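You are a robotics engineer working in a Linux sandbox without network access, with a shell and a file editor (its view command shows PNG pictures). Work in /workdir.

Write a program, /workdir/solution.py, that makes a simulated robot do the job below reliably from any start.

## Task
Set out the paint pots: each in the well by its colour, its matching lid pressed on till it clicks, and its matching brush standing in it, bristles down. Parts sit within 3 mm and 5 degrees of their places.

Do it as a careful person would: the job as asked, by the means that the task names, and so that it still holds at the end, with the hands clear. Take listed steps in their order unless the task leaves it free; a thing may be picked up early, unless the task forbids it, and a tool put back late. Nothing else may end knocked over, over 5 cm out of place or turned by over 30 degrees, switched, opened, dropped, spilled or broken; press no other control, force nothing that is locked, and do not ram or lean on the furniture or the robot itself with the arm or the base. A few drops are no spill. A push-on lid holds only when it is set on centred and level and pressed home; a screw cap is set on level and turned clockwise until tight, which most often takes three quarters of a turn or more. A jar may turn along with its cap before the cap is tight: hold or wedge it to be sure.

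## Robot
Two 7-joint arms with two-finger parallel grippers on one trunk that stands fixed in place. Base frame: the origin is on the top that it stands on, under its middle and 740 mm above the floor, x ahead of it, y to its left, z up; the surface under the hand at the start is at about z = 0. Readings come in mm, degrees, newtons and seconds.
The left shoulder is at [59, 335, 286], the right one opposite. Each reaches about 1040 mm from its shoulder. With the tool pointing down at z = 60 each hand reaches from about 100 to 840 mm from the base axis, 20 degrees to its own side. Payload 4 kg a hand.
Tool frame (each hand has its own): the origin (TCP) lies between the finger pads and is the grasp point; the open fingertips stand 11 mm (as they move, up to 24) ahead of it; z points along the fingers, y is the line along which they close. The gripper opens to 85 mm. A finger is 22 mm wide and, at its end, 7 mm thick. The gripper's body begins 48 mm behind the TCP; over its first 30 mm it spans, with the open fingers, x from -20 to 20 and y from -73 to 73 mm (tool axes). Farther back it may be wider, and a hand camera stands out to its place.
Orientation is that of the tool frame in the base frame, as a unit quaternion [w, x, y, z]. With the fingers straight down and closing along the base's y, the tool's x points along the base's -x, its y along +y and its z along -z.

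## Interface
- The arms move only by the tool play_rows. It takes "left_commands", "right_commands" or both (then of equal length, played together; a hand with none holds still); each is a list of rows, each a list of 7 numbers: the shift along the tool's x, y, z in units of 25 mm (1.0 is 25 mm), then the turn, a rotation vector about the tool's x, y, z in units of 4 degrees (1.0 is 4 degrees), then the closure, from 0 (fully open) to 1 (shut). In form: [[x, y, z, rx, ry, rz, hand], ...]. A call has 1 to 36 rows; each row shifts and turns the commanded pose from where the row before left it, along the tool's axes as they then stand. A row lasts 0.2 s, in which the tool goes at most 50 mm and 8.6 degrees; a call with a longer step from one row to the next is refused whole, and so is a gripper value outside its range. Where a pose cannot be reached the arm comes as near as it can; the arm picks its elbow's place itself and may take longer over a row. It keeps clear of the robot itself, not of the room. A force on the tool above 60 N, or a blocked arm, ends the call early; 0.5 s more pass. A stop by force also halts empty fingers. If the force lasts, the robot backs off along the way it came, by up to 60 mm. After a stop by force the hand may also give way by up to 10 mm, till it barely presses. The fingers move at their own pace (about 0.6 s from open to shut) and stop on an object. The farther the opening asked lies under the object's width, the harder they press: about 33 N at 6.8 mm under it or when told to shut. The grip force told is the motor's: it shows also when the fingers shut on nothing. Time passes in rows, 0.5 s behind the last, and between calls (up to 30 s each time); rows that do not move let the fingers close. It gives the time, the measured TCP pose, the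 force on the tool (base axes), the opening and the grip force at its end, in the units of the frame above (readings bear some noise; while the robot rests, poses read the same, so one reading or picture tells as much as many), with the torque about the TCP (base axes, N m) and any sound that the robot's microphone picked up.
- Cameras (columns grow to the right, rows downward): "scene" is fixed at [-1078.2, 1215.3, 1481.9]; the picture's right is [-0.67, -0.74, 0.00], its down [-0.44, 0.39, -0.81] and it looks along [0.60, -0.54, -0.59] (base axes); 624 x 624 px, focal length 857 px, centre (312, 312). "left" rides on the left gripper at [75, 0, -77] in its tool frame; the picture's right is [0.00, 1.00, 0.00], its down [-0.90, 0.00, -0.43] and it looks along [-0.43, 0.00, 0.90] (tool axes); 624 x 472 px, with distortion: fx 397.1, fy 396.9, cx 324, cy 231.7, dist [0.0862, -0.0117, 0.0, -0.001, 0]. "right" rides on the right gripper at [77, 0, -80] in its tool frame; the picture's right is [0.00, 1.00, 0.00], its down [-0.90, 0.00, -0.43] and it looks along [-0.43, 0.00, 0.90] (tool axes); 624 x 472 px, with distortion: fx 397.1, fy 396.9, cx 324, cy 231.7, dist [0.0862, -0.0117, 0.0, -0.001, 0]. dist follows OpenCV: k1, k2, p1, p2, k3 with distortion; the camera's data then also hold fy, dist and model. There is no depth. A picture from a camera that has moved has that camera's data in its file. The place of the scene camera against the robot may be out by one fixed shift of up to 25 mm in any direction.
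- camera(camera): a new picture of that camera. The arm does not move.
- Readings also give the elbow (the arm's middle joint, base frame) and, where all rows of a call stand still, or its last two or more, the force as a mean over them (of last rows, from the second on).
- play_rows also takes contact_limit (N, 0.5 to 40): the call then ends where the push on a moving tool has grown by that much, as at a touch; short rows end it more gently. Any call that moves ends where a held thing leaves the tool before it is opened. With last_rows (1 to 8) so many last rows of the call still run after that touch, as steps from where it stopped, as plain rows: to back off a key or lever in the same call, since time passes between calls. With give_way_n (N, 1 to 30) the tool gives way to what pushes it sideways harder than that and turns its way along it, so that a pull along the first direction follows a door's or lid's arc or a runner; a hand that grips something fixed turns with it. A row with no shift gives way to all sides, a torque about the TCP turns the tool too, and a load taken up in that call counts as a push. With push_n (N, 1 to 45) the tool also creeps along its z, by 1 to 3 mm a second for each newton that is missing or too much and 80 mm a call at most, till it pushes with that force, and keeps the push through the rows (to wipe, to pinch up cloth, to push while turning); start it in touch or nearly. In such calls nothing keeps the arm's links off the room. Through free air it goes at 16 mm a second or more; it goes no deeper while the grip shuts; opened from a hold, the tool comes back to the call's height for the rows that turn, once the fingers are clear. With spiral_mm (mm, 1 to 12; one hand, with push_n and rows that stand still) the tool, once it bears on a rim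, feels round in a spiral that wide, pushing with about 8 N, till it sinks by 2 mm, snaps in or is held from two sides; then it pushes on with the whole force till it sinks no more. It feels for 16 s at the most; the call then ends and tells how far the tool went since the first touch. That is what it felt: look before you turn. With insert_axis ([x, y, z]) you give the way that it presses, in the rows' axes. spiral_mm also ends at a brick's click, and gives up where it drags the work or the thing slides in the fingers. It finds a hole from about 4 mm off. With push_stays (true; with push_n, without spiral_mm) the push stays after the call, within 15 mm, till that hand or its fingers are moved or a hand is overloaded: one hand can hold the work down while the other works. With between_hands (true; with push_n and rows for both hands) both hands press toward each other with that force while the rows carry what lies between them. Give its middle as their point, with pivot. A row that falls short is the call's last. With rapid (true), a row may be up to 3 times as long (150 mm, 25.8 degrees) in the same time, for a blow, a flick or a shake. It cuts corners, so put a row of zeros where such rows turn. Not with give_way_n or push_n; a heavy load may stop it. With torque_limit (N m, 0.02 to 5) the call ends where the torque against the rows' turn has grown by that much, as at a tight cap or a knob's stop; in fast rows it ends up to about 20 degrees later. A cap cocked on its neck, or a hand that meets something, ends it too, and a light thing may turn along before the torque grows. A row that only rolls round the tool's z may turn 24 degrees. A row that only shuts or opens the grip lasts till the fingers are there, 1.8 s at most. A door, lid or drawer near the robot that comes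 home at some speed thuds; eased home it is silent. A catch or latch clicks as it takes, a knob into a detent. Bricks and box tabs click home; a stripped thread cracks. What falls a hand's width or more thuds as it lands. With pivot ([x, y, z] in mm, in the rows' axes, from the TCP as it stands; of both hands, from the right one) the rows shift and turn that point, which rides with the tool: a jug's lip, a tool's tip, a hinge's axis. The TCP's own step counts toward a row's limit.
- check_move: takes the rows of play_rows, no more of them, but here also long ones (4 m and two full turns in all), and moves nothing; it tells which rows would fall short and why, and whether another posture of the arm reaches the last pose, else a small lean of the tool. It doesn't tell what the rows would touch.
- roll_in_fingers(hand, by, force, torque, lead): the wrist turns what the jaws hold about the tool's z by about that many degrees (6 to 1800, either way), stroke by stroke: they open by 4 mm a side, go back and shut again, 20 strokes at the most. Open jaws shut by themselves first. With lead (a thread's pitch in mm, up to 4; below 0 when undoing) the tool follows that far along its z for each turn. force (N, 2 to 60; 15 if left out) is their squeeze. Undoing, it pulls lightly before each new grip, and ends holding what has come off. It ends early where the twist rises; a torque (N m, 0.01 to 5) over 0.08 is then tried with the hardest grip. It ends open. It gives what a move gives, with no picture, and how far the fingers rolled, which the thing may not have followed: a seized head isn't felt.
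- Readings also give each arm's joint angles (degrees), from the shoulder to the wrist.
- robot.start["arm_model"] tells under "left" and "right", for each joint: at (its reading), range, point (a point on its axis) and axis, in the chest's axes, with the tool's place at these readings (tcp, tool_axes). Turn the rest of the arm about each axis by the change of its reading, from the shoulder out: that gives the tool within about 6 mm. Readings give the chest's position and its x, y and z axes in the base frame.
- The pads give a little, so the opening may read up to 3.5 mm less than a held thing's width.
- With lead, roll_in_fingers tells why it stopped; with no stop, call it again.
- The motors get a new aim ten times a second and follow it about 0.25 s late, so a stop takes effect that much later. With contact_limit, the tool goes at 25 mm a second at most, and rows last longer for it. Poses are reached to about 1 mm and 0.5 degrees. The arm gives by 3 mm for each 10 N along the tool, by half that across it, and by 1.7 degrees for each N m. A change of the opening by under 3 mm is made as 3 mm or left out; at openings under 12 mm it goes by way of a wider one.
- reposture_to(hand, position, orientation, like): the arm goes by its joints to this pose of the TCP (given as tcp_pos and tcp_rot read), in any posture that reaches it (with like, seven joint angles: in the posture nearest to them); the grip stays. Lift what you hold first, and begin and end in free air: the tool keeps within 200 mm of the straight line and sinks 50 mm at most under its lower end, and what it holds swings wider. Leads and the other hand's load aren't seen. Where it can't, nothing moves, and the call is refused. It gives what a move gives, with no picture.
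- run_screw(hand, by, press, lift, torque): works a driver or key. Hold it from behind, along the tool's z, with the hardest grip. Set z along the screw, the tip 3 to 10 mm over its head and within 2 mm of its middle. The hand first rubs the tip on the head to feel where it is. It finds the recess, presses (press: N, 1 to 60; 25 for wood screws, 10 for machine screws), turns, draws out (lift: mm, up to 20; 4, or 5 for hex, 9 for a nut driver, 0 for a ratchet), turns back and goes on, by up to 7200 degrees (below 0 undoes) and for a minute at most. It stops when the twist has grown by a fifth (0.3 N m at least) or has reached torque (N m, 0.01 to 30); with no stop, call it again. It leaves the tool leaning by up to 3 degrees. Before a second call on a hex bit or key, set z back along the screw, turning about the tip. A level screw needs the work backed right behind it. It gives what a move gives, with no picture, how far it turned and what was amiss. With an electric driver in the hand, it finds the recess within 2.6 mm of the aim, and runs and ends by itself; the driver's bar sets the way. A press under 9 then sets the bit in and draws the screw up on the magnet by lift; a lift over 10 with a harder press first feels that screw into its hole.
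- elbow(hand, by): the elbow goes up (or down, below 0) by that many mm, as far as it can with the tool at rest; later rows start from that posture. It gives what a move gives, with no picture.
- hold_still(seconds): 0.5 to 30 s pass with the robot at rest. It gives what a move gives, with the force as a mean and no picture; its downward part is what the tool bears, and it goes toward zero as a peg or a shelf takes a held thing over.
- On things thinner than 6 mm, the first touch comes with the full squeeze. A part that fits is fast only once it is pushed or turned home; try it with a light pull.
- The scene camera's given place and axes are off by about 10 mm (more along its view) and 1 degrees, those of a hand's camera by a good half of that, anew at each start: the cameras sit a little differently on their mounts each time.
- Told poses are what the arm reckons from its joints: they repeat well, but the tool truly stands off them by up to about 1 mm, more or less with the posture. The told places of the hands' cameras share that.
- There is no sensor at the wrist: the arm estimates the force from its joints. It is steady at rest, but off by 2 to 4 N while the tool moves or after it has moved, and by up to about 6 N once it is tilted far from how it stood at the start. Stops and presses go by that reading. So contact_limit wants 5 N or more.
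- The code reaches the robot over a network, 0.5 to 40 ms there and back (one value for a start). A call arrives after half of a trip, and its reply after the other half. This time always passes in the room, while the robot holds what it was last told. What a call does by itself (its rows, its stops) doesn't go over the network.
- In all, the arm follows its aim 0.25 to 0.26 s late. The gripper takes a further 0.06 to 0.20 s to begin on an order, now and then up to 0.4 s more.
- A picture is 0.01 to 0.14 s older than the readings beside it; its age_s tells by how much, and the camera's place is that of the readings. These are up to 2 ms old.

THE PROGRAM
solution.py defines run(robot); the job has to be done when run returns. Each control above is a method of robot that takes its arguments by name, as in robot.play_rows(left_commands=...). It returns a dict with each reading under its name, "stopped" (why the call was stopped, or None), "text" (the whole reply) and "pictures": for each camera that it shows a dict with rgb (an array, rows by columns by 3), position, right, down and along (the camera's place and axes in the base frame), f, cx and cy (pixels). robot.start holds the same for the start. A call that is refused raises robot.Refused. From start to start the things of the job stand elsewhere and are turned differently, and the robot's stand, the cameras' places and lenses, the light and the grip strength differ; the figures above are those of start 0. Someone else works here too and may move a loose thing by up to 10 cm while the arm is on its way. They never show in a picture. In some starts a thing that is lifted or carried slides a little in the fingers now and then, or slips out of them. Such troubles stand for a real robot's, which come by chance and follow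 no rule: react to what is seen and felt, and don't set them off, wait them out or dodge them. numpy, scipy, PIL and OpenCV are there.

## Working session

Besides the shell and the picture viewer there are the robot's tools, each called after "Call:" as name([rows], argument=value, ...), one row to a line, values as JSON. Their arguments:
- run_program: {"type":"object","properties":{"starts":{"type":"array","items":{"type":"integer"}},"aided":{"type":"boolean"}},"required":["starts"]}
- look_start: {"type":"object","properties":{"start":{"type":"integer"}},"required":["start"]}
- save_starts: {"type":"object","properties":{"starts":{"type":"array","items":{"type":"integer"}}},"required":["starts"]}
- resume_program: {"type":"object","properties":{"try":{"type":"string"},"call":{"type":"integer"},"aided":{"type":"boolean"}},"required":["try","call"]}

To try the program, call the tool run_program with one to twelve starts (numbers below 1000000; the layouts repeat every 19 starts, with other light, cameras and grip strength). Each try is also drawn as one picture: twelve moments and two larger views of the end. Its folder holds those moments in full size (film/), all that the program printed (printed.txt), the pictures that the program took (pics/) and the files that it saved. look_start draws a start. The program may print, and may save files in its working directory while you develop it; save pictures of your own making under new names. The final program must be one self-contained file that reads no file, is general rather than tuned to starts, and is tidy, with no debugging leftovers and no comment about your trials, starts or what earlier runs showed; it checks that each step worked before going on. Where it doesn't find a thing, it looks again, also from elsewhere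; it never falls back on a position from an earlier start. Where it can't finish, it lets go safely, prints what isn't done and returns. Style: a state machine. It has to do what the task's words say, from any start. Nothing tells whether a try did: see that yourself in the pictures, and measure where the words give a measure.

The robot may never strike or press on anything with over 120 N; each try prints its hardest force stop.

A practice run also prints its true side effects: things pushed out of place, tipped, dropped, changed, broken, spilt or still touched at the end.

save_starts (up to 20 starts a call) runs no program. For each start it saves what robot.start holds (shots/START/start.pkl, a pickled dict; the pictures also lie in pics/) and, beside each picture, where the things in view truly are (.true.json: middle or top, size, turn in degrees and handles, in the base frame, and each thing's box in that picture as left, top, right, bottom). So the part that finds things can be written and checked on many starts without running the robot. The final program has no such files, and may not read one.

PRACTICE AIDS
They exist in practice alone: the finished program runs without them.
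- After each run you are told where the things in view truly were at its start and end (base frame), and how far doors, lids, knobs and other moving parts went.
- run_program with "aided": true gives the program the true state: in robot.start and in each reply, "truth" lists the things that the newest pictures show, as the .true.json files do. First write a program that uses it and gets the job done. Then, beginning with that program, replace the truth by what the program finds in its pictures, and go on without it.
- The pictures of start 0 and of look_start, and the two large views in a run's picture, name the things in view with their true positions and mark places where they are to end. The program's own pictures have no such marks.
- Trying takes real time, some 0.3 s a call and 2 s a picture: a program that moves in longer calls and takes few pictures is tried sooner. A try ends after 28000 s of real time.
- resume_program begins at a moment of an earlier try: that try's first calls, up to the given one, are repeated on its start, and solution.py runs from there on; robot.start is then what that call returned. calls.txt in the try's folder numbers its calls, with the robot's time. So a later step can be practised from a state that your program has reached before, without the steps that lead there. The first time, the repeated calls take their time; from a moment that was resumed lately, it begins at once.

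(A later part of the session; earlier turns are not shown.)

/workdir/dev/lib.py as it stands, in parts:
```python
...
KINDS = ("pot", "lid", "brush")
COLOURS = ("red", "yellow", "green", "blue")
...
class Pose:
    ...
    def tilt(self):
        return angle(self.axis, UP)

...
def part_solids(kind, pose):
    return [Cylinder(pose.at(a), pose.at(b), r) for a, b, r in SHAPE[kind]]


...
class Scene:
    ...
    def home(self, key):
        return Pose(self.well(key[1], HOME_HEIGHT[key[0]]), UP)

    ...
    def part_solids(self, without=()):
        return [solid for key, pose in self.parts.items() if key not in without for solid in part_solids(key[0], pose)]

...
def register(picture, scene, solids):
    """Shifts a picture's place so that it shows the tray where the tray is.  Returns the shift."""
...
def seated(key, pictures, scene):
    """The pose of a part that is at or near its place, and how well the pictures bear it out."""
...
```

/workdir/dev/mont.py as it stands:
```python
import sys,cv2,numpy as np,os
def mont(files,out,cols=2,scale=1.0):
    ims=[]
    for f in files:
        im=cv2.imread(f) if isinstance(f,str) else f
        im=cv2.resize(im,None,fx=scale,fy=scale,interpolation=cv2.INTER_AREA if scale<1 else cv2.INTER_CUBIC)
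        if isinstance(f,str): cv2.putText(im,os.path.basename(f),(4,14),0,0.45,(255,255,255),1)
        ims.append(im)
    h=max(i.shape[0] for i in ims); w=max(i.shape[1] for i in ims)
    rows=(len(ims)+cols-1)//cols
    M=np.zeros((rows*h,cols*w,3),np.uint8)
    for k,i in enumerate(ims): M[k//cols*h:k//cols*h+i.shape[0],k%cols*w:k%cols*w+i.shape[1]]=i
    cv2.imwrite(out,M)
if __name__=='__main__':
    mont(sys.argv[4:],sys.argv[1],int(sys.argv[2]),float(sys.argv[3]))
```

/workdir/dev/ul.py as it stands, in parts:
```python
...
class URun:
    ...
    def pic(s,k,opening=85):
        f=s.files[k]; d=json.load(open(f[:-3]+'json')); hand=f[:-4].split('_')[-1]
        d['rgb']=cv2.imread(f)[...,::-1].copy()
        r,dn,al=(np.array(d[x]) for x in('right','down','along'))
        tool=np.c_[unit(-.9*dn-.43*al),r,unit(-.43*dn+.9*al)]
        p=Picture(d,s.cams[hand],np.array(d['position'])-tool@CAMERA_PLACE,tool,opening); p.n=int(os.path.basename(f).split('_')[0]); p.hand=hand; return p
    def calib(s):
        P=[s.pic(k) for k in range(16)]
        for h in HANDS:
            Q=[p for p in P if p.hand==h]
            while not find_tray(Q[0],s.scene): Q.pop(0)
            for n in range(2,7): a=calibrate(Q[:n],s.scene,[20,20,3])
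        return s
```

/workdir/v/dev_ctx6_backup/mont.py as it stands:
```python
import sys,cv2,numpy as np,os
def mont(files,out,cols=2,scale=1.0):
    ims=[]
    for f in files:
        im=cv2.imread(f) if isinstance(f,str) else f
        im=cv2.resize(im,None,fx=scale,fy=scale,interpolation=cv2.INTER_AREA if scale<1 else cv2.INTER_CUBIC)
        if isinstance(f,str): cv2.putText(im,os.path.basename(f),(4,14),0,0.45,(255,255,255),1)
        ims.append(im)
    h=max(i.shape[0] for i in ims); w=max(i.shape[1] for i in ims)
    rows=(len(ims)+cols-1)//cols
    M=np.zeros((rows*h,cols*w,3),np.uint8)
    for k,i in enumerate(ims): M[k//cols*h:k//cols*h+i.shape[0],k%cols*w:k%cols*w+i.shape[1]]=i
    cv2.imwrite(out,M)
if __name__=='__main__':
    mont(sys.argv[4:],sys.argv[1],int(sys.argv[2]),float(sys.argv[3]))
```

```bash
cd /workdir/dev; cat > t58.py <<'E'
from ul import *
for pat in sys.argv[1:]:
    r=URun(pat).calib(); sc=r.scene
    for k in product(KINDS,COLOURS): sc.parts[k]=sc.home(k); sc.done.add(k)
    P=[r.pic(k) for k in range(len(r.files)-4,len(r.files))]
    for p in P: register(p,sc,sc.part_solids())
    o=[]
    for c in COLOURS:
        pose,s=seated(('brush',c),P,sc); d=pose.centre-sc.home(('brush',c)).centre
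        l,ls=seated(('lid',c),P,sc); dl=l.centre-sc.home(('lid',c)).centre
        o.append(f"{c[0]} {d[0]:+.1f},{d[1]:+.1f} t{pose.tilt():.1f} s{s:.2f} lid{np.linalg.norm(dl):.1f}")
    print(pat[-4:],' | '.join(o),flush=True)
E
python3 t58.py 035_start1023 $(for s in 1030 1031 1032 1033 1034 1035 1036 1037 1038 1039; do echo 036_start$s; done)
cd ..; R=runs/036_start; python3 dev/mont.py v/a.png 4 0.62 ${R}1036/pics/{548_left,555_left,567_right,574_right}.png ${R}1037/pics/{170_left,177_right,241_right,300_left}.png ${R}1038/pics/{204_left,211_right,246_left,278_left}.png ${R}1039/pics/{220_left,230_left,233_left,246_left}.png
```

```text
1023 r +1.6,-0.2 t0.6 s0.97 lid0.8 | y -0.7,+0.0 t0.2 s0.95 lid0.2 | g +0.2,-1.3 t0.7 s0.93 lid0.8 | b -1.0,-0.4 t0.6 s0.92 lid1.0
1030 r -0.0,+0.2 t0.7 s0.95 lid0.8 | y +0.3,+0.4 t0.6 s0.95 lid0.7 | g +0.1,-0.1 t0.5 s0.97 lid0.7 | b +0.0,-0.3 t0.3 s0.88 lid0.9
1031 r +1.3,+1.5 t0.4 s0.95 lid0.6 | y -0.6,+0.0 t0.7 s0.94 lid0.2 | g +0.0,+0.0 t0.2 s0.96 lid1.0 | b -1.1,+0.6 t1.0 s0.87 lid0.7
1032 r +1.1,+0.1 t0.4 s0.96 lid0.7 | y -0.1,-0.7 t0.4 s0.94 lid0.5 | g +0.3,+0.2 t0.5 s0.94 lid0.9 | b +1.4,+0.3 t1.4 s0.94 lid0.6
1033 r -0.5,-0.0 t0.4 s0.96 lid0.7 | y +0.8,+0.7 t0.8 s0.95 lid0.2 | g -1.3,+0.3 t0.3 s0.93 lid0.5 | b +0.3,+0.1 t0.6 s0.94 lid0.9
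1034 r +0.9,-0.2 t0.4 s0.97 lid1.0 | y +0.4,+0.4 t0.3 s0.94 lid0.6 | g +0.2,-0.5 t0.4 s0.93 lid0.5 | b -0.3,-1.3 t0.3 s0.91 lid0.7
1035 r +0.2,-0.2 t0.8 s0.95 lid1.1 | y +0.4,-0.4 t0.4 s0.92 lid0.1 | g -1.8,+0.4 t0.9 s0.93 lid0.9 | b -1.7,-0.2 t0.6 s0.87 lid1.3
1036 r -0.2,-1.0 t0.7 s0.85 lid0.6 | y +0.1,-0.9 t0.1 s0.96 lid0.4 | g +1.0,+0.9 t1.0 s0.97 lid0.5 | b +0.8,+0.8 t0.1 s0.97 lid0.8
1037 r +0.7,+0.7 t0.3 s0.90 lid0.6 | y -0.6,+0.3 t0.8 s0.93 lid0.4 | g +0.9,-0.6 t0.8 s0.93 lid0.6 | b -0.0,+0.9 t0.7 s0.94 lid0.9
1038 r -1.2,+1.3 t0.5 s0.97 lid1.2 | y +0.6,+0.2 t0.5 s0.94 lid0.6 | g +0.6,+0.4 t0.2 s0.93 lid0.6 | b +0.4,+0.8 t0.2 s0.96 lid0.6
1039 r +1.4,+1.7 t0.2 s0.96 lid1.2 | y +1.2,+1.7 t0.4 s0.94 lid0.5 | g +1.7,+1.0 t0.4 s0.96 lid0.6 | b +1.1,+2.4 t0.2 s0.96 lid1.1
```

View /workdir/v/a.png

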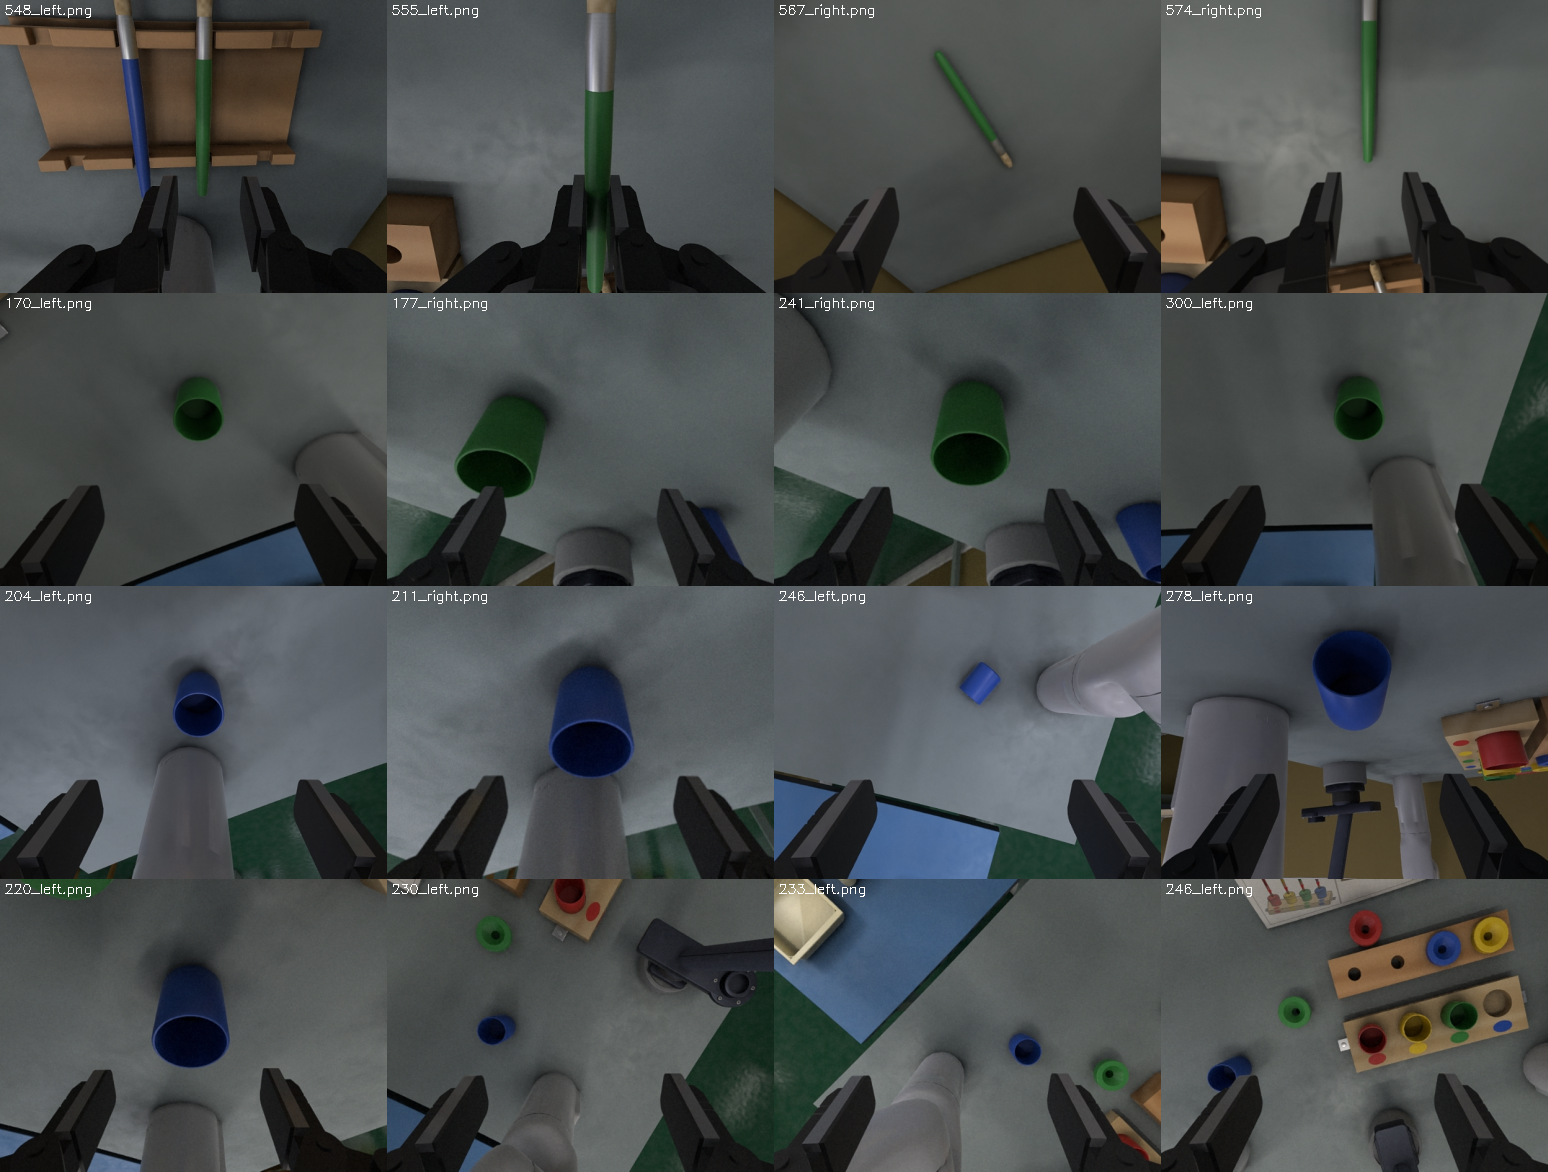

